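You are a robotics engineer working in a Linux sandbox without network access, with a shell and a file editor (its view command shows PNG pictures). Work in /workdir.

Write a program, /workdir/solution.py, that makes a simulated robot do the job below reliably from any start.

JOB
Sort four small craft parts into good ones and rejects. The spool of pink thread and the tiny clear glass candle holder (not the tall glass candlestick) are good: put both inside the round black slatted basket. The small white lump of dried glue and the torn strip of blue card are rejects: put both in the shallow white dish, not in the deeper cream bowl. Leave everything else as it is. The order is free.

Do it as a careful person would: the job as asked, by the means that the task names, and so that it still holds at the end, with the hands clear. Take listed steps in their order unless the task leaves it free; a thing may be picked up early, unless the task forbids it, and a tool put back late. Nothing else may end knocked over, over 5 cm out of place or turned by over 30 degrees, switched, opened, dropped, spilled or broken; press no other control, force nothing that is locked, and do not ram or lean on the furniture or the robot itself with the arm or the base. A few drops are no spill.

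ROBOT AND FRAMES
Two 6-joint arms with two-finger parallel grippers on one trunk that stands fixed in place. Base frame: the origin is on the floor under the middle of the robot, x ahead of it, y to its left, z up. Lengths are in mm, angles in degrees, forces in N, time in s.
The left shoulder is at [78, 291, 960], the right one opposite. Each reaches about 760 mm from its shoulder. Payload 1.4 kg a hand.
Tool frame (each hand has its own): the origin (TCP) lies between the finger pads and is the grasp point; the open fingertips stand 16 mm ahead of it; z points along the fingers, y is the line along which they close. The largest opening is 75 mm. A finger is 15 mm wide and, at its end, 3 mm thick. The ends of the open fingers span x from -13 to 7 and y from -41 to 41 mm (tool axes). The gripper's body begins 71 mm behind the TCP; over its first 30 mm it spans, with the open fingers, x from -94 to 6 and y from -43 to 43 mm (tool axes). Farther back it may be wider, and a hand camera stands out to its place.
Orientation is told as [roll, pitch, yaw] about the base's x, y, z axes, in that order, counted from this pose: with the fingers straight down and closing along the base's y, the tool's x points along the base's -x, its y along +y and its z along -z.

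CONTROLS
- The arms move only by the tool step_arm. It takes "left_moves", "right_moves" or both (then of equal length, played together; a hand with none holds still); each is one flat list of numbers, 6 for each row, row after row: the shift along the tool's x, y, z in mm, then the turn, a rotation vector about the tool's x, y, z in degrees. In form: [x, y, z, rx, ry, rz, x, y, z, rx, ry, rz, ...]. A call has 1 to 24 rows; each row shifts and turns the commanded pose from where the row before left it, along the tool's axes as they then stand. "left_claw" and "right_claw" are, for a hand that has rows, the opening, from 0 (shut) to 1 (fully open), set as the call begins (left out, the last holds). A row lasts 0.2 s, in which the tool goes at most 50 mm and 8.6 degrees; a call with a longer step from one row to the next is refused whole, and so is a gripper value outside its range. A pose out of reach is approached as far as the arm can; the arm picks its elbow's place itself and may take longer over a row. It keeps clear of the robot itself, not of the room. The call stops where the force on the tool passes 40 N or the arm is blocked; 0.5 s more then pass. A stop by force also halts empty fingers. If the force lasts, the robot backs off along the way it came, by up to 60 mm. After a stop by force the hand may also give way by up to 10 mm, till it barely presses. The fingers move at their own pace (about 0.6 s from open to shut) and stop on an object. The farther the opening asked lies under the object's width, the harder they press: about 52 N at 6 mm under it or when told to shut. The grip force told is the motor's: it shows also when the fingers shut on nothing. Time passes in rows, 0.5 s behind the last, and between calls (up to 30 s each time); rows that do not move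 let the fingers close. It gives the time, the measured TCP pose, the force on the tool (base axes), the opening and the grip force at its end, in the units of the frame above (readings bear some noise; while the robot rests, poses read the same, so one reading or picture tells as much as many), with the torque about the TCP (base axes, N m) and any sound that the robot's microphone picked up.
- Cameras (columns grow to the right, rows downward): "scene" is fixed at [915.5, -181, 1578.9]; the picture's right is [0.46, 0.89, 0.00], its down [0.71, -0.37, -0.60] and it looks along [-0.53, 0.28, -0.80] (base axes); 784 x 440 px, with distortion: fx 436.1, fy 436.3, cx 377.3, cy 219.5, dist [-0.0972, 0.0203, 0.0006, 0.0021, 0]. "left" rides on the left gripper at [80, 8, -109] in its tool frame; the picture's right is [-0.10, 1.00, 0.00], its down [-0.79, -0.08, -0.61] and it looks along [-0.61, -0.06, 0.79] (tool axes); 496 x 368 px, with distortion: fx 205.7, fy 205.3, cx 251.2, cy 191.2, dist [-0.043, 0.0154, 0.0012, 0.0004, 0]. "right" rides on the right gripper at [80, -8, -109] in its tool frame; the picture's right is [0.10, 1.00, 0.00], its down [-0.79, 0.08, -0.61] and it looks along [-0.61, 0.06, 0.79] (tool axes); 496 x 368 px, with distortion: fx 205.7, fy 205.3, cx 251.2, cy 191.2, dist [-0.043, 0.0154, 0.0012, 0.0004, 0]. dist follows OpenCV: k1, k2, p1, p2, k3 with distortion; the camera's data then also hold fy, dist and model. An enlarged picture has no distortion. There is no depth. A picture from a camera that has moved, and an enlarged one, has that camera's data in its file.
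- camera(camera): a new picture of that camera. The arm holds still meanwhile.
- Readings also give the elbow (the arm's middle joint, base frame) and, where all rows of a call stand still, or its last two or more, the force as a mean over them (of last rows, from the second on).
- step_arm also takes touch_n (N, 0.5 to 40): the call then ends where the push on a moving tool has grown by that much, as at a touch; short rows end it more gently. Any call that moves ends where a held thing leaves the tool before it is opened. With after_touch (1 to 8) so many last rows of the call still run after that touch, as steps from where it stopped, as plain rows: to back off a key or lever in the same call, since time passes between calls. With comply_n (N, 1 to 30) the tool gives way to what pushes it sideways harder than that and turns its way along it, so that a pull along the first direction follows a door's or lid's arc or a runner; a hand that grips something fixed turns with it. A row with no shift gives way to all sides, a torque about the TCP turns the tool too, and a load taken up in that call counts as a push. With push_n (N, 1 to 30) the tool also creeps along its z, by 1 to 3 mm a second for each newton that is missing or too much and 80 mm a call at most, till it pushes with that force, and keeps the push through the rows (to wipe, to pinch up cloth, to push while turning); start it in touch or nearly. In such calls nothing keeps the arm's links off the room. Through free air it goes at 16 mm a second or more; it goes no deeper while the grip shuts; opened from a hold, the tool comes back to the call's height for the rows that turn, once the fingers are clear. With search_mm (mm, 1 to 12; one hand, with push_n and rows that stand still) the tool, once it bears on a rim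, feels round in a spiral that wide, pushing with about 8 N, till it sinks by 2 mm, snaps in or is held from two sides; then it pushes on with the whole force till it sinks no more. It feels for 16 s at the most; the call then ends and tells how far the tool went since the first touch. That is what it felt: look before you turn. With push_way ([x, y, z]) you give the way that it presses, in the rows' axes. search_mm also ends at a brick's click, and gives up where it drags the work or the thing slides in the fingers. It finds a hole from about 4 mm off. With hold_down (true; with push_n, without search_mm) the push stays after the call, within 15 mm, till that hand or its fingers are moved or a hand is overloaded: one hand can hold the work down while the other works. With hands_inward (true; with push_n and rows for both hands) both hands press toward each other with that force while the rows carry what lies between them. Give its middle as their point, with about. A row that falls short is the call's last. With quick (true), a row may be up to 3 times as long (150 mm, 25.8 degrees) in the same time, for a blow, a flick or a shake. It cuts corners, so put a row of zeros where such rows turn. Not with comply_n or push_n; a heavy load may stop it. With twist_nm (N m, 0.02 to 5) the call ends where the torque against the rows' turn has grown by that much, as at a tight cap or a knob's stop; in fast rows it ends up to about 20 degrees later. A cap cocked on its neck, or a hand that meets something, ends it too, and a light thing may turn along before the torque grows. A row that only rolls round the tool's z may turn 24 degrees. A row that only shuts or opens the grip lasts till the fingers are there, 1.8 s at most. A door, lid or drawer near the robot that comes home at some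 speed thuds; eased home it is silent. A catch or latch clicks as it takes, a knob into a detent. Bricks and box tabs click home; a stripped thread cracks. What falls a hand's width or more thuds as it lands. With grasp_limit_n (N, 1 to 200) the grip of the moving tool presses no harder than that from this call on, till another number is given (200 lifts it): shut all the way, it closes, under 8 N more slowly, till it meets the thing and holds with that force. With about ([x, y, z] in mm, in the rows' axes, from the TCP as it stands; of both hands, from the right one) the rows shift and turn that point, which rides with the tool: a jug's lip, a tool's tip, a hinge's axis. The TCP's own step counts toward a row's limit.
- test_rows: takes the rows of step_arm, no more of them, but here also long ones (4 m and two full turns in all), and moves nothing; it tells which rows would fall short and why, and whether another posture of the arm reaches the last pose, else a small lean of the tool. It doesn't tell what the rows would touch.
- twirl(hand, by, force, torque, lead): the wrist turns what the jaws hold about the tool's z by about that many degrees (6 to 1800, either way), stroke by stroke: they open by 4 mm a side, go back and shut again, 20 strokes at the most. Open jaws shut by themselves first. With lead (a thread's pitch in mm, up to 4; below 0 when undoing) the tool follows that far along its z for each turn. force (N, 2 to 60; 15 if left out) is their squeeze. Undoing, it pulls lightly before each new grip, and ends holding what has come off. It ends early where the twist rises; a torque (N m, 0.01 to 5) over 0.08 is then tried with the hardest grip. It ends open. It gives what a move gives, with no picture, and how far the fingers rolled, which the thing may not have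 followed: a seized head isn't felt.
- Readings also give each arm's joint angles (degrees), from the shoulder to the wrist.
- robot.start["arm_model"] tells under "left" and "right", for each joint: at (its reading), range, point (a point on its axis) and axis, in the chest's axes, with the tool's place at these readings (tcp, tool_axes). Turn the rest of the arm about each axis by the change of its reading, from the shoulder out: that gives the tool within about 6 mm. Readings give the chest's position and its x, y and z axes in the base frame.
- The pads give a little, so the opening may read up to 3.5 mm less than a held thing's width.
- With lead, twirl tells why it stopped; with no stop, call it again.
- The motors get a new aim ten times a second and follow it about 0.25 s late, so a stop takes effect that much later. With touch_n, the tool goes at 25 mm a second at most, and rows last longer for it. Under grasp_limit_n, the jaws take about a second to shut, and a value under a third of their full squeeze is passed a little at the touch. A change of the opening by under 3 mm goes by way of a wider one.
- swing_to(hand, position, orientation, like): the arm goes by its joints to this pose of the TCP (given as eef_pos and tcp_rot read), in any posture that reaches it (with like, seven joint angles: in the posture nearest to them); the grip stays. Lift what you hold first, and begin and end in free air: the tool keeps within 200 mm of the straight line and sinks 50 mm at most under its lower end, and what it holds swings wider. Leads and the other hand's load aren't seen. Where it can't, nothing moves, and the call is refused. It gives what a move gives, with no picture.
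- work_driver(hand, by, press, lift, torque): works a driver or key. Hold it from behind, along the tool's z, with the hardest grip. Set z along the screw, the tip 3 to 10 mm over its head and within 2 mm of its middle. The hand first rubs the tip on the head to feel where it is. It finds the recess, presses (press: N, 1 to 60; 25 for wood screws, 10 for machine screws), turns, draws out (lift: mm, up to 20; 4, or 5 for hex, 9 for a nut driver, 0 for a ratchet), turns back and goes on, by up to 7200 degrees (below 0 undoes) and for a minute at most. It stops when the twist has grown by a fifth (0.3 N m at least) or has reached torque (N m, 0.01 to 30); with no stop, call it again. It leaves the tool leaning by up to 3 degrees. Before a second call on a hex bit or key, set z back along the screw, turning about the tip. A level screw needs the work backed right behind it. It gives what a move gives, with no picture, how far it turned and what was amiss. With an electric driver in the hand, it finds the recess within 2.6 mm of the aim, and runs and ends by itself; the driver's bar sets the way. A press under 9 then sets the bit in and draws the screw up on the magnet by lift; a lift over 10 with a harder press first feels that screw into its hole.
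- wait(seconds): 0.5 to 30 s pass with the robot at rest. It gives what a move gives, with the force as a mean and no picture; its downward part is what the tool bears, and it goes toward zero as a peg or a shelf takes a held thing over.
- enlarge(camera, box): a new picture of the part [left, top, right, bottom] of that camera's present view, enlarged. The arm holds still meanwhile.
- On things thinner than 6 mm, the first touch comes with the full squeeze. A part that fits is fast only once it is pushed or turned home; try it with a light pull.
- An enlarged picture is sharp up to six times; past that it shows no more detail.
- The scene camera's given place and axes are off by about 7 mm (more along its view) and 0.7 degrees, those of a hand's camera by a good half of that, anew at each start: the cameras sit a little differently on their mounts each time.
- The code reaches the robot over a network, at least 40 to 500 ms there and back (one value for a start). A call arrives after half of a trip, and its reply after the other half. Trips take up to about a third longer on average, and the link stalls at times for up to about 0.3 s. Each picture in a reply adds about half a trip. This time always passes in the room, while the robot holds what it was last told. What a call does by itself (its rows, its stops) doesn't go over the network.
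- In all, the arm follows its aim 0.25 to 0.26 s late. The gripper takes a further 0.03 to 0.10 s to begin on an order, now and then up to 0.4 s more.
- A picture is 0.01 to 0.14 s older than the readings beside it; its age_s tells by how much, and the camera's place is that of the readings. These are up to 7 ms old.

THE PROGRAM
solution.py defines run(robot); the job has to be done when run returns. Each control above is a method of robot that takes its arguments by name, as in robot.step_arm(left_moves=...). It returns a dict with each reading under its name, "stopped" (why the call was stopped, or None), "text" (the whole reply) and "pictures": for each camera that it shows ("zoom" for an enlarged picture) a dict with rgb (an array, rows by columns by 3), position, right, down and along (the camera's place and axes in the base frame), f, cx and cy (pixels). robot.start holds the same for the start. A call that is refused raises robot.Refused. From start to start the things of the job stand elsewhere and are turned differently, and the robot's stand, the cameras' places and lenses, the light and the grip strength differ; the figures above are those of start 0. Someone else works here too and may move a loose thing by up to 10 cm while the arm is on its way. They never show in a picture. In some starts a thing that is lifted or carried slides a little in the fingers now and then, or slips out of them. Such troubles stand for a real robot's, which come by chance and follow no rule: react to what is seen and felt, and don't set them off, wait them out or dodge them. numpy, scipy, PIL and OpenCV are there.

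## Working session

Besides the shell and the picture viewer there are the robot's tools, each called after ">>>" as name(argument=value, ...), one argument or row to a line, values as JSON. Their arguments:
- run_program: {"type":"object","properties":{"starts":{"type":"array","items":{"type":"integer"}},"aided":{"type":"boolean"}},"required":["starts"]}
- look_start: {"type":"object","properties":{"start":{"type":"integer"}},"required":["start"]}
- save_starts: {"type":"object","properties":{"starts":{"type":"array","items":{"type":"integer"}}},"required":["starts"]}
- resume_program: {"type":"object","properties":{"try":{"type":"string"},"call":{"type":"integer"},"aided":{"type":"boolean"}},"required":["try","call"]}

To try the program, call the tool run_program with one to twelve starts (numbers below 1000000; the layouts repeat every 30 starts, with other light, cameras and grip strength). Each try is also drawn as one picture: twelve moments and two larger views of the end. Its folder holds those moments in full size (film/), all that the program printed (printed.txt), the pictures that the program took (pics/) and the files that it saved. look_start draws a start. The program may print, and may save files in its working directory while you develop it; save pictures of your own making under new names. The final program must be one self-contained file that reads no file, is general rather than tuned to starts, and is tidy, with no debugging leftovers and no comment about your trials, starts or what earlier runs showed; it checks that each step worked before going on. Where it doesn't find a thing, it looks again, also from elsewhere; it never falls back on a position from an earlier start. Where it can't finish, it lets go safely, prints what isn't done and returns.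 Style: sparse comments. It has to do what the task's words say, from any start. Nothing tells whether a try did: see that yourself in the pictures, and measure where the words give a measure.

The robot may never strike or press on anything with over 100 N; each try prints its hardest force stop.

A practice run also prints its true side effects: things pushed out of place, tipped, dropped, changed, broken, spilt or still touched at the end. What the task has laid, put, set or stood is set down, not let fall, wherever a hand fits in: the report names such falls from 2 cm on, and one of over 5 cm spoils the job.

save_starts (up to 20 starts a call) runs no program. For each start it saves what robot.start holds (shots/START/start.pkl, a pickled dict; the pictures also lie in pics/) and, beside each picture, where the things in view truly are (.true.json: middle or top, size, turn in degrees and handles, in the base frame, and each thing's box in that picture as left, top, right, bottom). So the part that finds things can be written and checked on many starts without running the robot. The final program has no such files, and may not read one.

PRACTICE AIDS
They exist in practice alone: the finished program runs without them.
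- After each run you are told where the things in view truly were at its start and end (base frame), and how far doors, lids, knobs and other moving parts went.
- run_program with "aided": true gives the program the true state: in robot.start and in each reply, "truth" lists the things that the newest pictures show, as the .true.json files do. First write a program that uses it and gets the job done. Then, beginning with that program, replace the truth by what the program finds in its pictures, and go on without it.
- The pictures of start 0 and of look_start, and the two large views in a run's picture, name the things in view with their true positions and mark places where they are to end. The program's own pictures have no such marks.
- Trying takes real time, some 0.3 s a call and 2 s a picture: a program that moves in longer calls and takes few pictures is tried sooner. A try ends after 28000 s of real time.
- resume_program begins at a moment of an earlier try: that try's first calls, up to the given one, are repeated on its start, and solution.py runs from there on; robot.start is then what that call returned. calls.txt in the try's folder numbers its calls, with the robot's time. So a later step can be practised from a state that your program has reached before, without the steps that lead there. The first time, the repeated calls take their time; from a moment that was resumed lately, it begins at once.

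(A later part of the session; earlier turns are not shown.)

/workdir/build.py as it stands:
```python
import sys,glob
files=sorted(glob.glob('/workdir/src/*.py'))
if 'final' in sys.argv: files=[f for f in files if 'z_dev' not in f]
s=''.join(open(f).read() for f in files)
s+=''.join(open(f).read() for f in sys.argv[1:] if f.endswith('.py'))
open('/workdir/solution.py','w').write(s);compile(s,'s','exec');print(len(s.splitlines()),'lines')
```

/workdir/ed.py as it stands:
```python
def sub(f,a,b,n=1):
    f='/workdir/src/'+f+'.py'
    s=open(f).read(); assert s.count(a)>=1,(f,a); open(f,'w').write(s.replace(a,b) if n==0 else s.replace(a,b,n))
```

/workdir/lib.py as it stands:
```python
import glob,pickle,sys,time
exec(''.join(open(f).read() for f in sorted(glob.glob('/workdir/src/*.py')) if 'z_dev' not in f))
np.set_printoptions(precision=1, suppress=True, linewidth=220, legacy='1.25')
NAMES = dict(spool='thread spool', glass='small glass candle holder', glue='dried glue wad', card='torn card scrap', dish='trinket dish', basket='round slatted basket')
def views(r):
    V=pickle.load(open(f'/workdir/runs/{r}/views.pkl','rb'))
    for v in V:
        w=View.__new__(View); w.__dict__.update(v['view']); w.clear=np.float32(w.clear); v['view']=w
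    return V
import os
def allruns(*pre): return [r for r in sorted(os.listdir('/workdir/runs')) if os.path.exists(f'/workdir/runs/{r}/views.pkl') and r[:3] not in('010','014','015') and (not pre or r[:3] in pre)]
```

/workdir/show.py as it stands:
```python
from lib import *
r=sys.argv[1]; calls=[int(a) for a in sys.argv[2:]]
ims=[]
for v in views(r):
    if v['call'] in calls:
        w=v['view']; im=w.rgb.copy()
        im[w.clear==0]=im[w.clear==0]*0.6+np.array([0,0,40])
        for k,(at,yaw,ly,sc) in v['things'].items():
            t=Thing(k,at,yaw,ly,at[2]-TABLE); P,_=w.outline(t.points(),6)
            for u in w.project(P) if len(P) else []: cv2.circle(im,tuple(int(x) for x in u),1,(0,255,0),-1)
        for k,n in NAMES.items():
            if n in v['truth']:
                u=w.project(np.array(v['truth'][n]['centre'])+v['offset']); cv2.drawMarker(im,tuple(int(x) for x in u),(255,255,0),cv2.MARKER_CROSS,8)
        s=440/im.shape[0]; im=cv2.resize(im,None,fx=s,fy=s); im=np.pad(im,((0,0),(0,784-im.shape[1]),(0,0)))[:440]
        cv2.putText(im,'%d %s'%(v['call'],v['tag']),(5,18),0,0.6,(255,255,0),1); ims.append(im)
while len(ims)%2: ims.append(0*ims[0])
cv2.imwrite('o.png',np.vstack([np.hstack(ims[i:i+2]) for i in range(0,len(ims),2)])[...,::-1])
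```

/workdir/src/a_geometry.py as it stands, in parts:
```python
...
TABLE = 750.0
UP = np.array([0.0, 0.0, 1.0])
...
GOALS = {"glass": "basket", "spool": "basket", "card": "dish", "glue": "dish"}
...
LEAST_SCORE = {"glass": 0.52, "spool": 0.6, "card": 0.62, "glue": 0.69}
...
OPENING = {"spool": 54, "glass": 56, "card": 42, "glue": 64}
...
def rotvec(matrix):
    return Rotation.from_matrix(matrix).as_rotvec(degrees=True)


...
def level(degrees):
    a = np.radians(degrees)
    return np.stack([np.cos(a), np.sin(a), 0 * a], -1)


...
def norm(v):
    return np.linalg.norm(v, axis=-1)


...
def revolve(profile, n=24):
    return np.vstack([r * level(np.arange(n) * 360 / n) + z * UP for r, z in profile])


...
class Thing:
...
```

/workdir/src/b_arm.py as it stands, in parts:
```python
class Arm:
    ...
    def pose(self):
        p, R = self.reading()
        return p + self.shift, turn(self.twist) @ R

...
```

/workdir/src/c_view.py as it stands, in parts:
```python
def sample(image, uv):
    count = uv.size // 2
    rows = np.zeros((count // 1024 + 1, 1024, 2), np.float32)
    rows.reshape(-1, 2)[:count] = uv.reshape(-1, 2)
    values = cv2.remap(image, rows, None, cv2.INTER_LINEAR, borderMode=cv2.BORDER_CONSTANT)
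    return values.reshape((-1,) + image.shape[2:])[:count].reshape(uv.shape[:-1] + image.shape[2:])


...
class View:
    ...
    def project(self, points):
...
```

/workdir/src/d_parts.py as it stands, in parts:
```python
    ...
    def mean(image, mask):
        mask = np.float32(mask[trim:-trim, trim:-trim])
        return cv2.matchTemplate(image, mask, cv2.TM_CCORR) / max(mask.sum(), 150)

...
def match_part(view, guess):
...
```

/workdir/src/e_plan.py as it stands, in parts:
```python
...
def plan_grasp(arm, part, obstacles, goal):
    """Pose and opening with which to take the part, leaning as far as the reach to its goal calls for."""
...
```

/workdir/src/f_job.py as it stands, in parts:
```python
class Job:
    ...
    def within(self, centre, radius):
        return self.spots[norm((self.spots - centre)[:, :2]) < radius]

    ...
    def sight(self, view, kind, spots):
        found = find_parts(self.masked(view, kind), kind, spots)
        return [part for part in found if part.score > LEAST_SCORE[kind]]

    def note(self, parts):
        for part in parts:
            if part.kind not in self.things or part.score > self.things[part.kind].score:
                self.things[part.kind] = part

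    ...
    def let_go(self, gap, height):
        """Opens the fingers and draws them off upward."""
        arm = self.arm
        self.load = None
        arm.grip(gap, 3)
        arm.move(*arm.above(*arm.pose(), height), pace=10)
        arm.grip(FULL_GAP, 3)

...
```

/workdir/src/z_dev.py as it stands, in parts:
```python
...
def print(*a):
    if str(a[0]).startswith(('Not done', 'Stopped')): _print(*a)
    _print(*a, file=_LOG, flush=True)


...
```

View /workdir/o.png

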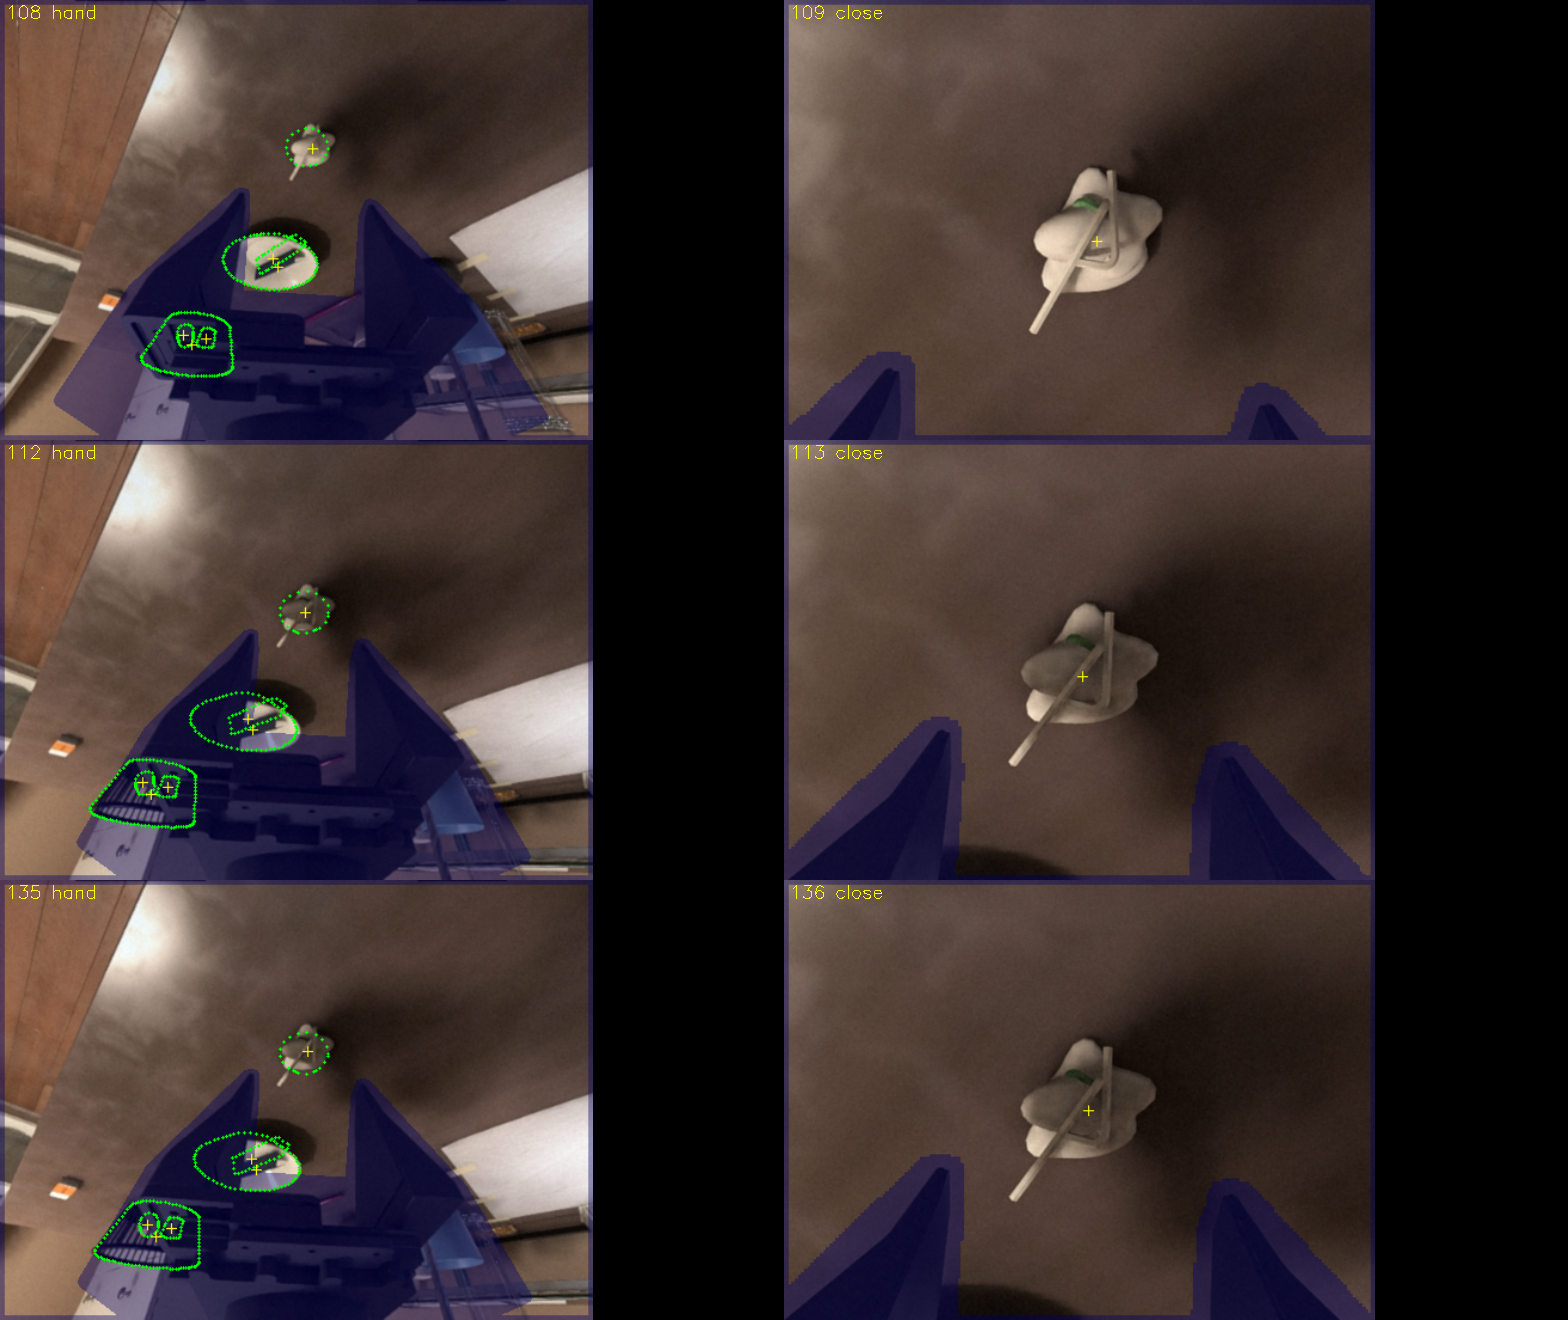

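```bash
cd /workdir && cat > t_bare.py <<'EOF'
from lib import *
from multiprocessing import Pool
cv2.setNumThreads(1)
def one(r):
    out=[]; rng=np.random.default_rng(1)
    for v in views(r):
        w=v['view']
        if v['tag']!='close': continue
        kind=v['args'][0]; t=v['truth'].get(NAMES[kind])
        if not t: continue
        c=t['centre']+v['offset']; c[2]=TABLE
        p=match_part(w,Thing(kind,c)); out.append((kind,'true',p.score,norm((p.at-c)[:2]),r,v['call']))
        for k in GOALS:
            if k==kind: continue
        # bare places: beside the part, with the part masked away from the search by distance
        for a in rng.uniform(0,360,2):
            at=c+62*level(a)
            if any(norm((v['truth'][NAMES[k]]['centre']+v['offset']-at)[:2])<(60 if k in GOALS else 95) for k in NAMES if NAMES[k] in v['truth']): continue
            if (sample(w.clear,w.project(at+revolve([(18,0)],8)))>.99).mean()<1: continue
            for k in GOALS:
                p=match_part(w,Thing(k,at)); out.append((k,'bare',p.score,norm((p.at-at)[:2]),r,v['call']))
    return out
R=sum(Pool(2).map(one,allruns('016','017','022')),[])
np.set_printoptions(precision=2)
for k in GOALS:
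    a=sorted([x for x in R if x[:2]==(k,'true')],key=lambda x:x[2]); b=sorted([x for x in R if x[:2]==(k,'bare')],key=lambda x:-x[2])
    print(k,len(a),'true',np.array([x[2] for x in a[:14]]),'\n  ',len(b),'bare',np.array([x[2] for x in b[:12]]),[x[4:] for x in b[:3]])
EOF
time python3 t_bare.py
```

```text
glass 28 true [0.73 0.82 0.84 0.84 0.85 0.86 0.86 0.87 0.88 0.88 0.88 0.89 0.9  0.9 ] 
   91 bare [0.54 0.53 0.46 0.46 0.45 0.44 0.43 0.43 0.42 0.39 0.38 0.37] [('022_start11', 14), ('017_start24', 14), ('022_start22', 16)]
spool 35 true [0.   0.63 0.7  0.71 0.72 0.74 0.75 0.75 0.77 0.77 0.78 0.78 0.79 0.79] 
   91 bare [0.32 0.27 0.25 0.24 0.22 0.22 0.22 0.21 0.21 0.2  0.2  0.2 ] [('017_start24', 141), ('022_start16', 14), ('016_start0', 15)]
card 52 true [0.46 0.61 0.62 0.67 0.74 0.74 0.77 0.78 0.8  0.8  0.81 0.81 0.81 0.81] 
   91 bare [0.69 0.66 0.64 0.63 0.59 0.54 0.18 0.17 0.15 0.13 0.13 0.13] [('017_start24', 74), ('022_start11', 74), ('017_start19', 127)]
glue 49 true [0.32 0.51 0.52 0.52 0.53 0.53 0.53 0.54 0.55 0.55 0.7  0.74 0.76 0.79] 
   91 bare [0.56 0.52 0.43 0.39 0.35 0.33 0.32 0.31 0.31 0.3  0.3  0.3 ] [('017_start24', 162), ('017_start24', 162), ('017_start19', 62)]
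real	0m40.358s
user	1m9.574s
sys	0m2.161s
```

```bash
cd /workdir && grep -A34 -m1 "PICK card" runs/022_start15/dev.txt | cut -c1-200; grep -A12 -m1 "PICK card" runs/022_start16/dev.txt | cut -c1-200; grep -h "landed\|  down\|shut\|picked" runs/022_start{11,22,29,2}/dev.txt | cut -c1-150; python3 show.py 022_start16 76 77
```

```text
PICK card 125.8 card 0.81 at [337. -92.] yaw 146 err [-0.8 -1. ] eyaw 4
  plan tilt 3 yaw -9 roll -68 gap 42 r 346 skew 0
  look #73 ['dish'] twist [-0.3 -0.5 -0.6] shift [-0.9 -0.7  2.9] mounts 3
  spot card 0.84 at [337. -92.] yaw 143 err [-0.4 -0.5] eyaw 1 (close 0.84)
  plan tilt 3 yaw -9 roll -71 gap 42 r 346 skew 0
  look #77 ['dish'] twist [-0.4 -0.8 -0.4] shift [-2.3 -0.9  2.3] mounts 3
  spot card 0.81 at [337. -92.] yaw 143 err [-0.9 -1.1] eyaw 1 (close 0.81)
  plan tilt 3 yaw -9 roll -71 gap 42 r 346 skew 0
  landed  #82 tips 1.3 cmd [ -2.   -2.2 -10.4] F [-2.6 -0.3  6.1] gap 41.4 0.1 obj(tool) [ 0.7 -0.7  9.5] z 759.0 tilt 0
  landed  #90 tips 1.8 cmd [-0.4 -0.7 -8.7] F [-3.7 -1.8  6.7] gap 22.7 0.0 obj(tool) [0.3 1.6 9.8] z 759.0 tilt 0
  ! eased #90 tips 1.8 cmd [-0.4 -0.7 -8.7] F [-3.7 -1.8  6.7] gap 22.7 0.0 obj(tool) [0.3 1.6 9.8] z 759.0 tilt 0
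  down    #90 tips 1.8 cmd [-0.4 -0.7 -8.7] F [-3.7 -1.8  6.7] gap 22.7 0.0 obj(tool) [0.3 1.6 9.8] z 759.0 tilt 0
  shut    #91 tips 1.9 cmd [ 0.4  0.1 -8.9] F [-1.1 -1.9  6.9] gap 19.3 2.5 obj(tool) [1.  2.1 9.9] z 759.0 tilt 0
  ! failed #96 tips 98.3 cmd [1.1 1.9 6.2] F [-1.2 -0.4 -1.7] gap 75.0 0.0 obj(tool) [ 17.9   8.8 105.7] z 759.0 tilt 0
! not inside card none
SURVEY ['card']
  sight card 0.80 at [335. -94.] yaw 144 err [-0.  -2.2] eyaw 2
  sight card 0.80 at [335. -95.] yaw 146 err [ 0.3 -2.7] eyaw 4
  sight card 0.80 at [334. -94.] yaw 147 err [-0.7 -2.1] eyaw 5
  sight card 0.81 at [335. -95.] yaw 146 err [ 0.2 -2.2] eyaw 4
PICK card 184.1 card 0.81 at [335. -95.] yaw 146 err [ 0.2 -2.2] eyaw 4
  plan tilt 3 yaw -9 roll -68 gap 42 r 343 skew 0
  MOVED torn card scrap [344.0, -92.0, 759.0] [393.0, -34.0, 759.0] call 107
  MOVED torn card scrap [393.0, -34.0, 759.0] [400.0, -25.0, 759.0] call 108
  look #108 ['dish'] twist [-0.1 -0.5 -0.7] shift [-1.7 -1.1  2.7] mounts 4
  sight card 0.87 at [389. -26.] yaw 143 err [-1.6 -1.2] eyaw 1
  sight card 0.81 at [388. -26.] yaw 143 err [-2.8 -0.3] eyaw 1
  spot card 0.87 at [389. -26.] yaw 143 err [-1.6 -1.2] eyaw 1 (close 0.00)
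  plan tilt 2 yaw -9 roll -74 gap 42 r 428 skew 0
  look #111 ['dish'] twist [-0.2 -0.4 -0.8] shift [-1.3 -1.3  2.9] mounts 5
  spot card 0.84 at [389. -27.] yaw 143 err [-1.9 -1.8] eyaw 1 (close 0.84)
  plan tilt 2 yaw -9 roll -74 gap 42 r 427 skew 0
  look #115 ['dish'] twist [-0.6 -0.5 -0.8] shift [-1.6 -1.3  2.6] mounts 5
  spot card 0.80 at [389. -27.] yaw 143 err [-1.9 -1.8] eyaw 1 (close 0.80)
  plan tilt 2 yaw -9 roll -74 gap 42 r 427 skew 0
PICK card 115.5 card 0.89 at [ 443. -147.] yaw 140 err [ 0.1 -1.1] eyaw 0
  plan tilt 4 yaw -8 roll -59 gap 42 r 412 skew 0
  look #72 [] twist [-3.3 -1.1  0.6] shift [0.7 4.2 0.3] mounts 4
  spot card 0.83 at [ 446. -144.] yaw 137 err [2.9 1.8] eyaw -3 (close 0.83)
  plan tilt 4 yaw -8 roll -63 gap 42 r 416 skew 0
  look #76 ['basket'] twist [-1.5 -3.2  2.2] shift [-0.3  6.4  1.4] mounts 4
  spot card 0.73 at [ 446. -138.] yaw 140 err [2.2 8.1] eyaw 0 (close 0.73)
  plan tilt 4 yaw -8 roll -60 gap 42 r 418 skew 0
  landed  #80 tips 1.7 cmd [-0.6 -0.9 -8.4] F [-2.7 -1.1  2.5] gap 41.9 0.0 obj(tool) [-3.9 -8.9 10.7] z 759.0 tilt 0
  MOVED torn card scrap [457.0, -128.0, 759.0] [461.0, -124.0, 759.0] call 81
  down    #81 tips 1.3 cmd [-3.9 -2.5 -8. ] F [-3.6 -1.1  2.4] gap 23.8 0.1 obj(tool) [-2.9 -6.8 10. ] z 759.0 tilt 0
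  shut    #82 tips 1.7 cmd [-4.8 -2.2 -8.4] F [-2.3 -0.6  1.5] gap 16.2 6.5 obj(tool) [-2.1 -5.7 10.3] z 759.0 tilt 0
  picked  #84 tips 44.5 cmd [3.9 0.7 7.2] F [ 0.2  0.2 -3. ] gap 16.2 6.3 obj(tool) [-1.4 -6.5 11. ] z 801.0 tilt 2
  down    #16 tips 16.9 cmd [-2.4  2.  -7.5] F [-0.9 -0.8  0.9] gap 55.9 0.0 obj(tool) [ 7.5 -4.8 19.6] z 764.0 tilt 0
  shut    #17 tips 15.9 cmd [-2.8  0.2 -6.5] F [-3.6 -1.5  1.5] gap 31.0 14.3 obj(tool) [ 7.6 -3.1 18.2] z 764.0 tilt 0
  picked  #19 tips 51.1 cmd [ 3.3  2.4 14.7] F [ 0.6  0.7 -2.5] gap 31.0 14.3 obj(tool) [ 7.7 -2.5 18.3] z 799.0 tilt 1
  down    #47 tips 27.0 cmd [-2.9  1.  -8.4] F [-8.9 -6.   3.1] gap 54.0 0.1 obj(tool) [13.7 -0.2 17.4] z 771.0 tilt 0
  shut    #48 tips 24.5 cmd [-3.1  0.9 -5.8] F [-4.2 -3.4  2. ] gap 26.9 14.9 obj(tool) [11.1 -0.2 14.9] z 772.0 tilt 0
  picked  #50 tips 57.6 cmd [ 2.9  3.  16.7] F [ 0.2 -0.1 -1.9] gap 26.9 14.7 obj(tool) [12.5  1.7 15.1] z 804.0 tilt 2
  landed  #81 tips 1.6 cmd [ -2.2  -2.  -11.2] F [-6.8 -1.8  2.8] gap 42.0 0.1 obj(tool) [-1.5  1.  11.3] z 759.0 tilt 0
  down    #82 tips 1.7 cmd [ -4.4  -3.  -11.3] F [-0.4  0.1  2.3] gap 23.0 0.0 obj(tool) [ 0.9  0.9 10.6] z 759.0 tilt 0
  shut    #83 tips 1.7 cmd [ -4.7  -2.5 -11.3] F [0.1 0.1 2.9] gap 17.5 1.8 obj(tool) [ 0.9  1.5 10.5] z 759.0 tilt 1
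  picked  #85 tips 40.2 cmd [ 3.2 -0.1 11.5] F [ 1.9  1.2 -2. ] gap 17.3 2.1 obj(tool) [ 2.3  0.8 11.6] z 796.0 tilt 1
  landed  #115 tips 1.6 cmd [-3.2 -3.1 -9.5] F [2.4 1.9 3.8] gap 64.1 0.1 obj(tool) [-2.1  1.4 13.4] z 756.0 tilt 19
  landed  #120 tips 1.5 cmd [ -3.7  -2.1 -10.3] F [-4.7 -3.5  4.4] gap 49.9 0.2 obj(tool) [-3.2  2.1 13.4] z 756.0 tilt 19
  down    #120 tips 1.5 cmd [ -3.7  -2.1 -10.3] F [-4.7 -3.5  4.4] gap 49.9 0.2 obj(tool) [-3.2  2.1 13.4] z 756.0 tilt 19
  shut    #121 tips 1.8 cmd [ -3.2  -1.7 -10.5] F [-0.2  0.1  3.9] gap 36.5 10.2 obj(tool) [-5.  -1.2 13.9] z 756.0 tilt 19
  picked  #123 tips 39.5 cmd [ 1.6  1.8 12.2] F [-0.6  1.1 -1.4] gap 36.2 10.1 obj(tool) [-4.9 -1.  14.6] z 793.0 tilt 19
  down    #18 tips 18.0 cmd [-1.8 -2.4 -9.7] F [1.3 1.1 1.4] gap 56.0 0.0 obj(tool) [ 6.5  2.1 22.2] z 764.0 tilt 0
  shut    #19 tips 17.8 cmd [-3.  -2.3 -9.5] F [-2.6  0.8  2.3] gap 31.0 16.7 obj(tool) [ 7.   0.4 21.5] z 764.0 tilt 0
  picked  #21 tips 50.4 cmd [ 5.5  1.8 17.2] F [ 0.1  0.1 -3. ] gap 31.0 16.6 obj(tool) [ 7.2  0.4 21.9] z 796.0 tilt 2
  down    #53 tips 26.4 cmd [-2.1  0.4 -9.7] F [-3.6 -1.5  1.4] gap 53.4 0.1 obj(tool) [12.  -0.7 18.7] z 771.0 tilt 0
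  shut    #54 tips 23.2 cmd [-1.6 -0.3 -6.6] F [-0.7  0.   0.8] gap 26.9 14.9 obj(tool) [ 9.3 -0.8 17. ] z 771.0 tilt 0
  picked  #56 tips 58.9 cmd [ 3.   2.2 14.2] F [ 1.   0.  -2.2] gap 26.9 15.3 obj(tool) [10.3 -1.  16.9] z 806.0 tilt 2
  landed  #89 tips 0.4 cmd [-1.6  0.3 -8.8] F [7.6 4.5 1.7] gap 42.2 0.1 obj(tool) [-0.9 -4.8  9.5] z 759.0 tilt 0
  down    #90 tips -0.1 cmd [ 1.   2.2 -8.1] F [-4.3 -4.4  1.1] gap 23.7 0.5 obj(tool) [-1.1 -1.6  8.9] z 759.0 tilt 0
  shut    #91 tips 1.7 cmd [ 0.2  1.5 -9.9] F [ 0.4 -0.1  2.5] gap 15.4 2.7 obj(tool) [-1.1 -0.5 10.8] z 759.0 tilt 0
  picked  #93 tips 55.4 cmd [-1.7 -0.9 -3.8] F [-2.7 -3.  -0.6] gap 15.4 3.6 obj(tool) [-0.4 -1.1 11.4] z 812.0 tilt 1
  landed  #123 tips 1.6 cmd [ -4.3  -2.3 -13.6] F [-2.1 -1.9  3.9] gap 63.7 0.0 obj(tool) [ 5.3  0.5 12.1] z 756.0 tilt 19
  down    #124 tips 1.8 cmd [ -2.8  -2.4 -13.7] F [-2.2 -2.5  4.1] gap 49.0 0.8 obj(tool) [ 5.6 -1.1 12.1] z 756.0 tilt 19
  shut    #125 tips 1.8 cmd [ -3.3  -2.7 -13.7] F [-0.6 -1.3  3.5] gap 36.2 10.8 obj(tool) [ 5.8  0.4 12.1] z 756.0 tilt 19
  picked  #127 tips 42.8 cmd [1.2 1.9 8.7] F [ 0.4 -0.7 -1.5] gap 36.2 11.5 obj(tool) [ 5.9  1.  13.4] z 796.0 tilt 19
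  down    #18 tips 16.1 cmd [-1.   3.9 -3.5] F [-4.1 -4.8  1.4] gap 56.0 0.1 obj(tool) [ 9.9 -3.7 16.1] z 764.0 tilt 0
  shut    #19 tips 16.9 cmd [-1.1  1.7 -4.3] F [-2.3 -3.1  0.5] gap 30.2 14.8 obj(tool) [12.2 -3.1 14.9] z 764.0 tilt 0
  picked  #21 tips 50.9 cmd [ 2.8  4.9 15.8] F [-0.7 -0.1 -4. ] gap 30.2 15.0 obj(tool) [12.8 -1.6 16. ] z 797.0 tilt 2
  down    #50 tips 26.6 cmd [-2.7  0.9 -7.3] F [-0.4 -1.1  2.4] gap 54.0 0.0 obj(tool) [ 9.9  1.9 21. ] z 771.0 tilt 0
  shut    #51 tips 26.3 cmd [-2.6  0.6 -7. ] F [-1.2 -1.3  2.4] gap 27.0 14.4 obj(tool) [ 9.7  1.6 20.8] z 771.0 tilt 0
  picked  #53 tips 58.9 cmd [ 4.4  2.5 17.2] F [-0.1 -0.8 -2.5] gap 27.0 15.1 obj(tool) [10.7  2.7 20.7] z 803.0 tilt 2
  landed  #86 tips 0.0 cmd [ -1.3   0.3 -10. ] F [-7.4 -4.9  2.5] gap 41.9 0.1 obj(tool) [-0.8  4.1  9.4] z 759.0 tilt 0
  down    #87 tips 0.0 cmd [-3.4 -1.5 -9.9] F [-7.1 -4.4  2.4] gap 23.7 0.1 obj(tool) [-0.1  1.5  9. ] z 759.0 tilt 0
  shut    #88 tips 0.2 cmd [ -4.4  -2.  -10.1] F [3.2 1.4 4. ] gap 16.9 5.5 obj(tool) [0.7 2.7 8.9] z 759.0 tilt 1
  picked  #90 tips 37.7 cmd [ 2.5  2.3 12.3] F [ 2.8  2.  -2. ] gap 16.9 5.8 obj(tool) [1.4 2.8 9.4] z 796.0 tilt 2
  landed  #130 tips 2.2 cmd [  0.2   3.  -10.2] F [-0.5 -2.5  4.4] gap 64.1 0.5 obj(tool) [ 8.8 -4.6 11.7] z 756.0 tilt 19
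  down    #131 tips 1.7 cmd [ 1.   3.9 -9.8] F [-2.4 -4.4  3.2] gap 48.2 1.1 obj(tool) [ 7.9 -5.2 11.5] z 756.0 tilt 19
  shut    #132 tips 1.7 cmd [ 1.5  4.2 -9.7] F [-2.7 -4.8  4.1] gap 35.3 13.2 obj(tool) [10.2 -0.9 10.7] z 756.0 tilt 19
  picked  #134 tips 42.3 cmd [-0.6  1.5  9.7] F [ 3.8  5.  -1.3] gap 35.3 13.5 obj(tool) [ 9.6  0.1 13.3] z 794.0 tilt 19
  down    #18 tips 17.1 cmd [-2.6 -1.5 -7.6] F [-0.3 -0.2  1.4] gap 55.9 0.1 obj(tool) [ 8.6  2.5 18.9] z 764.0 tilt 0
  shut    #19 tips 16.3 cmd [-2.6 -1.7 -6.7] F [-0.5 -0.3  1.7] gap 29.8 14.9 obj(tool) [ 8.1  2.3 18.1] z 764.0 tilt 0
  picked  #21 tips 53.9 cmd [ 4.7  1.8 12.2] F [ 1.5  0.9 -1.9] gap 29.8 14.7 obj(tool) [ 8.4  2.3 18.7] z 801.0 tilt 2
  down    #50 tips 26.1 cmd [-4.   1.3 -8.3] F [ 7.9  3.5 -0.7] gap 53.9 0.0 obj(tool) [13.5  0.3 16.7] z 771.0 tilt 0
  shut    #51 tips 22.2 cmd [-2.3  1.3 -4.5] F [-5.2 -4.   1. ] gap 26.8 14.1 obj(tool) [ 9.3 -1.4 14.1] z 772.0 tilt 0
  picked  #53 tips 58.2 cmd [ 2.9  3.2 13.9] F [ 2.6  0.4 -2.1] gap 26.7 13.7 obj(tool) [ 9.9  0.2 14.9] z 807.0 tilt 2
  landed  #82 tips 0.2 cmd [-3.8 -2.  -8.7] F [-1.2 -0.2  3.7] gap 42.1 0.4 obj(tool) [-2.8  1.3  9. ] z 759.0 tilt 0
  down    #83 tips 0.3 cmd [-3.4 -1.  -8.8] F [-0.7 -1.1  4.1] gap 22.6 0.3 obj(tool) [-2.7  2.4  9.1] z 759.0 tilt 0
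  shut    #84 tips 0.8 cmd [-3.6 -1.2 -9.3] F [0.3 0.1 3.2] gap 16.6 7.8 obj(tool) [-2.6  2.1  9.5] z 759.0 tilt 5
  picked  #86 tips 43.2 cmd [2.3 2.  7.5] F [-0.3  0.2 -1.3] gap 16.6 8.1 obj(tool) [-1.6  2.9  9.8] z 801.0 tilt 6
```

View /workdir/o.png

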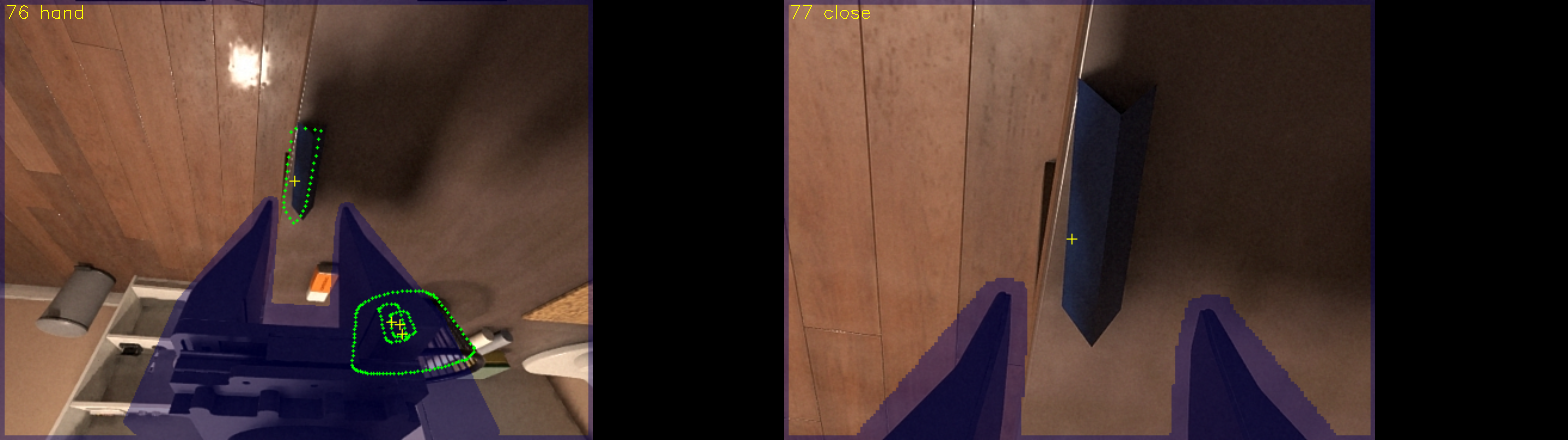

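```bash
cd /workdir && cat > e.py <<'EOF'
from ed import sub
sub('c_view','if seen.sum() >= 12:','if seen.sum() >= 20:')
sub('a_geometry','LEAST_AREA =','SHADED_SCORE = {"glass": 0.5, "spool": 0.4, "card": 0.4, "glue": 0.4}\nLEAST_AREA =')
sub('f_job','''        if part.score > LEAST_SCORE[kind] - 0.12 and norm(part.at - old.at) < 25:
            self.note([part])
        else:
            self.mistaken.append(old)
            self.note(self.sight(view, kind, self.within(old.at, 140)))
''','''        if part.score > SHADED_SCORE[kind] and norm(part.at - old.at) < 25:
            self.note([part])
        else:
            self.mistaken.append(old)
        if part.score < LEAST_SCORE[kind] or kind not in self.things:
            self.note(self.sight(view, kind, self.within(old.at, 140)))
''')
sub('e_plan','def plan_grasp(arm, part, obstacles, goal):','def plan_grasp(arm, part, obstacles, goal, failed):')
sub('e_plan','''    p = part.at + height * UP - ahead * R[..., 2]
''','''    cost += sum(5 * (norm(rotvec(R @ other.T)) < 14) for other in failed)
    p = part.at + height * UP - ahead * R[..., 2]
''')
sub('f_job','self.things[GOALS[kind]])\n            if plan is None','self.things[GOALS[kind]], self.failed[kind])\n            if plan is None')
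sub('f_job','''        self.load = self.source = None
''','''        self.failed = {kind: [] for kind in GOALS}
        self.load = self.source = None
''')
sub('f_job','''        self.let_go(OPENING[kind], 60)
        return False
''','''        self.failed[kind].append(arm.pose()[1])
        self.let_go(OPENING[kind], 60)
        return False
''')
EOF
python3 e.py && python3 build.py
```

```text
1292 lines
```

>>> run_program(
  starts=[2,201,204,207,218,223,228,235],
  aided=true,
)

```text
start 2: the program ran to its end; ended at 337 s after 204 calls; force stops 0; side effects: none; picture: runs/023_start2/film.png
truly, at the start (base frame, mm): thread spool middle [620.0, 25.0, 771.0], turned -1.0 degrees; round slatted basket middle [737.0, -133.0, 788.0], turned -36.0 degrees; small glass candle holder middle [562.0, -70.0, 764.0], turned 128.0 degrees; dried glue wad middle [374.0, 104.0, 756.0], turned 69.0 degrees; trinket dish middle [512.0, 52.0, 762.0], turned -44.0 degrees; torn card scrap middle [440.0, -98.0, 759.0], turned -23.0 degrees; ring light middle [585.0, 251.0, 955.0], turned -45.0 degrees; ring light key middle [564.0, 238.0, 772.0], slid to -0.0 (shut 0.0, open 2.0)
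truly, at the end (base frame, mm): thread spool middle [714.0, -138.0, 775.0], turned -15.0 degrees; round slatted basket middle [737.0, -133.0, 788.0], turned -36.0 degrees; small glass candle holder middle [755.0, -128.0, 768.0], turned 96.0 degrees; dried glue wad middle [497.0, 47.0, 764.0], turned 88.0 degrees; trinket dish middle [512.0, 52.0, 762.0], turned -44.0 degrees; torn card scrap middle [522.0, 53.0, 771.0], turned 108.0 degrees; glue dish middle [211.0, 684.0, 763.0], turned -26.0 degrees; glued vase middle [325.0, 578.0, 802.0], turned -45.0 degrees; silver glitter jar lid middle [204.0, 799.0, 866.0], turned -45.0 degrees; flat glue brush middle [57.0, 774.0, 756.0], turned -53.0 degrees; shallow plastic tub middle [344.0, 598.0, 777.0], turned -28.0 degrees; silver glitter jar middle [204.0, 799.0, 811.0], turned -45.0 degrees; glue bottle lid middle [131.0, 858.0, 861.0], turned 105.0 degrees; glue bottle middle [131.0, 858.0, 807.0], turned 105.0 degrees; tall glass candlestick middle [296.0, 825.0, 852.0], turned -35.0 degrees
truly, parts that move: ring light key slides from 0 (shut) to 2 (open) mm: -0 at the start, -0 to -0 on the way, -0 at the end

start 201: the program ran to its end; ended at 339 s after 172 calls; force stops 0; side effects: none; picture: runs/023_start201/film.png
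truly, at the start (base frame, mm): thread spool middle [661.0, 16.0, 771.0], turned 129.0 degrees; round slatted basket middle [744.0, -93.0, 788.0], turned -135.0 degrees; small glass candle holder middle [441.0, -11.0, 764.0], turned 145.0 degrees; dried glue wad middle [318.0, 147.0, 756.0], turned 169.0 degrees; trinket dish middle [464.0, 100.0, 762.0], turned -132.0 degrees; torn card scrap middle [513.0, -127.0, 759.0], turned -108.0 degrees; ring light middle [549.0, 286.0, 955.0], turned -45.0 degrees; eraser middle [589.0, -196.0, 756.0], turned -45.0 degrees; ring light key middle [528.0, 274.0, 772.0], slid to -0.0 (shut 0.0, open 2.0)
truly, at the end (base frame, mm): thread spool middle [732.0, -101.0, 775.0], turned 116.0 degrees; round slatted basket middle [743.0, -94.0, 788.0], turned -135.0 degrees; small glass candle holder middle [769.0, -78.0, 768.0], turned 110.0 degrees; dried glue wad middle [453.0, 110.0, 764.0], turned 44.0 degrees; trinket dish middle [464.0, 100.0, 762.0], turned -132.0 degrees; torn card scrap middle [471.0, 95.0, 770.0], turned -126.0 degrees; glued vase middle [290.0, 613.0, 802.0], turned -45.0 degrees; glue dish middle [176.0, 719.0, 763.0], turned -26.0 degrees; shallow plastic tub middle [309.0, 633.0, 777.0], turned -28.0 degrees; silver glitter jar lid middle [168.0, 834.0, 866.0], turned -45.0 degrees; flat glue brush middle [22.0, 810.0, 756.0], turned -53.0 degrees; silver glitter jar middle [168.0, 834.0, 811.0], turned -45.0 degrees; glue bottle lid middle [95.0, 894.0, 861.0], turned 105.0 degrees
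truly, parts that move: ring light key slides from 0 (shut) to 2 (open) mm: -0 at the start, -0 to -0 on the way, -0 at the end

start 204: the program ran to its end; ended at 334 s after 185 calls; force stops 0; side effects: small glass candle holder was let fall 4 cm into its place; picture: runs/023_start204/film.png
truly, at the start (base frame, mm): thread spool middle [682.0, 11.0, 771.0], turned -100.0 degrees; round slatted basket middle [793.0, -120.0, 788.0], turned 146.0 degrees; small glass candle holder middle [453.0, 50.0, 764.0], turned -142.0 degrees; dried glue wad middle [428.0, 150.0, 756.0], turned -149.0 degrees; trinket dish middle [617.0, 115.0, 762.0], turned -45.0 degrees; torn card scrap middle [595.0, -64.0, 759.0], turned 15.0 degrees; ring light middle [620.0, 286.0, 955.0], turned -45.0 degrees; ring light key middle [599.0, 274.0, 772.0], slid to -0.0 (shut 0.0, open 2.0); eraser middle [659.0, -196.0, 756.0], turned -45.0 degrees
truly, at the end (base frame, mm): thread spool middle [774.0, -130.0, 779.0], turned -142.0 degrees; round slatted basket middle [793.0, -120.0, 788.0], turned 146.0 degrees; small glass candle holder middle [795.0, -110.0, 768.0], turned -176.0 degrees; dried glue wad middle [624.0, 98.0, 766.0], turned -61.0 degrees; trinket dish middle [617.0, 115.0, 762.0], turned -45.0 degrees; torn card scrap middle [617.0, 115.0, 769.0], turned 40.0 degrees; glue dish middle [246.0, 719.0, 763.0], turned -26.0 degrees; glued vase middle [361.0, 613.0, 802.0], turned -45.0 degrees; flat glue brush middle [93.0, 810.0, 756.0], turned -53.0 degrees; silver glitter jar lid middle [239.0, 834.0, 866.0], turned -45.0 degrees; shallow plastic tub middle [379.0, 633.0, 777.0], turned -28.0 degrees; silver glitter jar middle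 [239.0, 834.0, 811.0], turned -45.0 degrees; glue bottle lid middle [166.0, 894.0, 861.0], turned 105.0 degrees
truly, parts that move: ring light key slides from 0 (shut) to 2 (open) mm: -0 at the start, -0 to -0 on the way, -0 at the end

start 207: the program ran to its end; ended at 461 s after 264 calls; force stops 0; side effects: none; picture: runs/023_start207/film.png
truly, at the start (base frame, mm): thread spool middle [649.0, -148.0, 771.0], turned 67.0 degrees; round slatted basket middle [730.0, -69.0, 788.0], turned -45.0 degrees; small glass candle holder middle [440.0, -96.0, 764.0], turned 57.0 degrees; dried glue wad middle [408.0, 5.0, 756.0], turned -69.0 degrees; trinket dish middle [590.0, 60.0, 762.0], turned 32.0 degrees; torn card scrap middle [506.0, -123.0, 759.0], turned -42.0 degrees; ring light middle [585.0, 251.0, 955.0], turned -45.0 degrees; ring light key middle [563.0, 239.0, 772.0], slid to -0.0 (shut 0.0, open 2.0); eraser middle [624.0, -231.0, 756.0], turned -45.0 degrees
truly, at the end (base frame, mm): thread spool middle [757.0, -70.0, 775.0], turned 58.0 degrees; round slatted basket middle [729.0, -68.0, 788.0], turned -45.0 degrees; small glass candle holder middle [753.0, -38.0, 769.0], turned 84.0 degrees; dried glue wad middle [591.0, 80.0, 767.0], turned -30.0 degrees; trinket dish middle [591.0, 60.0, 762.0], turned 32.0 degrees; torn card scrap middle [596.0, 56.0, 771.0], turned 29.0 degrees; glued vase middle [325.0, 578.0, 802.0], turned -45.0 degrees; shallow plastic tub middle [344.0, 598.0, 777.0], turned -28.0 degrees
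truly, parts that move: ring light key slides from 0 (shut) to 2 (open) mm: -0 at the start, -0 to -0 on the way, -0 at the end

start 218: the program ran to its end; ended at 248 s after 145 calls; force stops 0; side effects: none; picture: runs/023_start218/film.png
truly, at the start (base frame, mm): thread spool middle [583.0, -173.0, 771.0], turned -31.0 degrees; round slatted basket middle [762.0, -179.0, 788.0], turned 132.0 degrees; small glass candle holder middle [438.0, -46.0, 764.0], turned 10.0 degrees; dried glue wad middle [319.0, 77.0, 756.0], turned -89.0 degrees; trinket dish middle [593.0, 58.0, 762.0], turned 112.0 degrees; torn card scrap middle [547.0, -101.0, 759.0], turned -137.0 degrees; ring light middle [585.0, 251.0, 955.0], turned -45.0 degrees; ring light key middle [563.0, 239.0, 772.0], slid to -0.0 (shut 0.0, open 2.0); eraser middle [624.0, -231.0, 756.0], turned -45.0 degrees
truly, at the end (base frame, mm): thread spool middle [740.0, -181.0, 775.0], turned -39.0 degrees; round slatted basket middle [761.0, -179.0, 788.0], turned 132.0 degrees; small glass candle holder middle [779.0, -185.0, 768.0], turned -8.0 degrees; dried glue wad middle [574.0, 55.0, 764.0], turned -91.0 degrees; trinket dish middle [592.0, 57.0, 762.0], turned 112.0 degrees; torn card scrap middle [602.0, 60.0, 772.0], turned -86.0 degrees; glue dish middle [211.0, 684.0, 763.0], turned -26.0 degrees; glued vase middle [325.0, 578.0, 802.0], turned -45.0 degrees; silver glitter jar lid middle [203.0, 799.0, 866.0], turned -45.0 degrees; shallow plastic tub middle [344.0, 598.0, 777.0], turned -28.0 degrees; flat glue brush middle [57.0, 774.0, 756.0], turned -53.0 degrees; silver glitter jar middle [203.0, 799.0, 811.0], turned -45.0 degrees; glue bottle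 lid middle [130.0, 858.0, 861.0], turned 105.0 degrees; glue bottle middle [130.0, 858.0, 807.0], turned 105.0 degrees; tall glass candlestick middle [296.0, 825.0, 852.0], turned -35.0 degrees
truly, parts that move: ring light key slides from 0 (shut) to 2 (open) mm: -0 at the start, -0 to -0 on the way, -0 at the end

start 223: the program ran to its end; ended at 310 s after 149 calls; force stops 0; side effects: none; picture: runs/023_start223/film.png
truly, at the start (base frame, mm): thread spool middle [449.0, -153.0, 771.0], turned 107.0 degrees; round slatted basket middle [624.0, -33.0, 788.0], turned -45.0 degrees; small glass candle holder middle [359.0, 17.0, 764.0], turned 135.0 degrees; dried glue wad middle [309.0, 146.0, 756.0], turned -42.0 degrees; trinket dish middle [489.0, 99.0, 762.0], turned -127.0 degrees; torn card scrap middle [403.0, -75.0, 759.0], turned -124.0 degrees; ring light middle [479.0, 286.0, 955.0], turned -45.0 degrees; ring light key middle [457.0, 274.0, 772.0], slid to -0.0 (shut 0.0, open 2.0); wide glue brush middle [589.0, 139.0, 756.0], turned -41.0 degrees; brush water cup middle [561.0, 366.0, 793.0], turned -45.0 degrees; bead bowl middle [629.0, 262.0, 773.0], turned -45.0 degrees
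truly, at the end (base frame, mm): thread spool middle [601.0, -39.0, 775.0], turned 102.0 degrees; round slatted basket middle [624.0, -33.0, 788.0], turned -45.0 degrees; small glass candle holder middle [638.0, -42.0, 768.0], turned 91.0 degrees; dried glue wad middle [491.0, 74.0, 768.0], turned -52.0 degrees; trinket dish middle [497.0, 98.0, 762.0], turned -97.0 degrees; torn card scrap middle [497.0, 99.0, 769.0], turned 171.0 degrees; glued vase middle [219.0, 613.0, 802.0], turned -45.0 degrees; shallow plastic tub middle [238.0, 633.0, 777.0], turned -28.0 degrees; glue dish middle [105.0, 719.0, 763.0], turned -26.0 degrees; silver glitter jar lid middle [97.0, 834.0, 866.0], turned -45.0 degrees; silver glitter jar middle [97.0, 834.0, 811.0], turned -45.0 degrees; flat glue brush middle [-49.0, 810.0, 756.0], turned -53.0 degrees; tall glass candlestick middle [190.0, 861.0, 852.0], turned -35.0 degrees; glue bottle lid middle [24.0, 894.0, 861.0], turned 105.0 degrees; print key middle [295.0, 868.0, 1007.0], slid to -0.0 (shut 0.0, open 2.0); plastic offcut middle [23.0, 851.0, 751.0], turned -38.0 degrees
truly, parts that move: ring light key slides from 0 (shut) to 2 (open) mm: -0 at the start, -0 to -0 on the way, -0 at the end; tripod clamp jaw slides from -2 (shut) to 20 (open) mm: -0.3 at the start, -0.3 to -0.3 on the way, -0.3 at the end; tripod head turns from 0 (shut) to 25 (open) degrees: 0.2 at the start, 0.2 to 0.2 on the way, 0.2 at the end; print key slides from 0 (shut) to 2 (open) mm: -0 at the start, -0 to -0 on the way, -0 at the end

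start 228: the program ran to its end; ended at 248 s after 147 calls; force stops 0; side effects: none; picture: runs/023_start228/film.png
truly, at the start (base frame, mm): thread spool middle [505.0, -212.0, 771.0], turned 147.0 degrees; round slatted basket middle [617.0, -130.0, 788.0], turned -39.0 degrees; small glass candle holder middle [497.0, -76.0, 764.0], turned -45.0 degrees; dried glue wad middle [339.0, 79.0, 756.0], turned 131.0 degrees; trinket dish middle [470.0, 47.0, 762.0], turned 101.0 degrees; torn card scrap middle [395.0, -121.0, 759.0], turned -77.0 degrees; ring light middle [549.0, 215.0, 955.0], turned -45.0 degrees; eraser middle [589.0, -267.0, 756.0], turned -45.0 degrees; ring light key middle [528.0, 203.0, 772.0], slid to -0.0 (shut 0.0, open 2.0)
truly, at the end (base frame, mm): thread spool middle [587.0, -141.0, 775.0], turned 155.0 degrees; round slatted basket middle [617.0, -130.0, 788.0], turned -39.0 degrees; small glass candle holder middle [624.0, -143.0, 768.0], turned -4.0 degrees; dried glue wad middle [456.0, 27.0, 770.0], turned 125.0 degrees; trinket dish middle [468.0, 46.0, 762.0], turned 101.0 degrees; torn card scrap middle [469.0, 46.0, 769.0], turned 128.0 degrees; glue dish middle [176.0, 648.0, 763.0], turned -26.0 degrees; glued vase middle [290.0, 542.0, 802.0], turned -45.0 degrees; silver glitter jar lid middle [168.0, 764.0, 866.0], turned -45.0 degrees; flat glue brush middle [22.0, 739.0, 756.0], turned -53.0 degrees; shallow plastic tub middle [309.0, 562.0, 777.0], turned -28.0 degrees; silver glitter jar middle [168.0, 764.0, 811.0], turned -45.0 degrees; glue bottle lid middle [95.0, 823.0, 861.0], turned 105.0 degrees; glue bottle middle [95.0, 823.0, 807.0], turned 105.0 degrees; tall glass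 candlestick middle [261.0, 790.0, 852.0], turned -35.0 degrees
truly, parts that move: ring light key slides from 0 (shut) to 2 (open) mm: -0 at the start, -0 to -0 on the way, -0 at the end; tripod clamp jaw slides from -2 (shut) to 20 (open) mm: -0.3 at the start, -0.3 to -0.3 on the way, -0.3 at the end; tripod head turns from 0 (shut) to 25 (open) degrees: 0.2 at the start, 0.2 to 0.2 on the way, 0.2 at the end

start 235: the program ran to its end; ended at 266 s after 140 calls; force stops 0; side effects: none; picture: runs/023_start235/film.png
truly, at the start (base frame, mm): thread spool middle [485.0, -151.0, 771.0], turned 163.0 degrees; round slatted basket middle [728.0, -111.0, 788.0], turned 152.0 degrees; small glass candle holder middle [630.0, 45.0, 764.0], turned 44.0 degrees; dried glue wad middle [441.0, 20.0, 756.0], turned -41.0 degrees; trinket dish middle [546.0, 115.0, 762.0], turned -45.0 degrees; torn card scrap middle [574.0, 3.0, 759.0], turned -136.0 degrees; ring light middle [549.0, 286.0, 955.0], turned -45.0 degrees; ring light key middle [528.0, 274.0, 772.0], slid to -0.0 (shut 0.0, open 2.0)
truly, at the end (base frame, mm): thread spool middle [703.0, -121.0, 775.0], turned 158.0 degrees; round slatted basket middle [728.0, -111.0, 788.0], turned 152.0 degrees; small glass candle holder middle [741.0, -109.0, 768.0], turned 28.0 degrees; dried glue wad middle [545.0, 96.0, 766.0], turned -75.0 degrees; trinket dish middle [546.0, 115.0, 762.0], turned -45.0 degrees; torn card scrap middle [545.0, 116.0, 769.0], turned -147.0 degrees; glued vase middle [290.0, 613.0, 802.0], turned -45.0 degrees; glue dish middle [176.0, 719.0, 763.0], turned -26.0 degrees; shallow plastic tub middle [309.0, 633.0, 777.0], turned -28.0 degrees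; silver glitter jar lid middle [168.0, 834.0, 866.0], turned -45.0 degrees; flat glue brush middle [22.0, 810.0, 756.0], turned -53.0 degrees; silver glitter jar middle [168.0, 834.0, 811.0], turned -45.0 degrees; glue bottle lid middle [95.0, 894.0, 861.0], turned 105.0 degrees; plastic offcut middle [93.0, 851.0, 751.0], turned -38.0 degrees
truly, parts that move: ring light key slides from 0 (shut) to 2 (open) mm: -0 at the start, -0 to -0 on the way, -0 at the end
```

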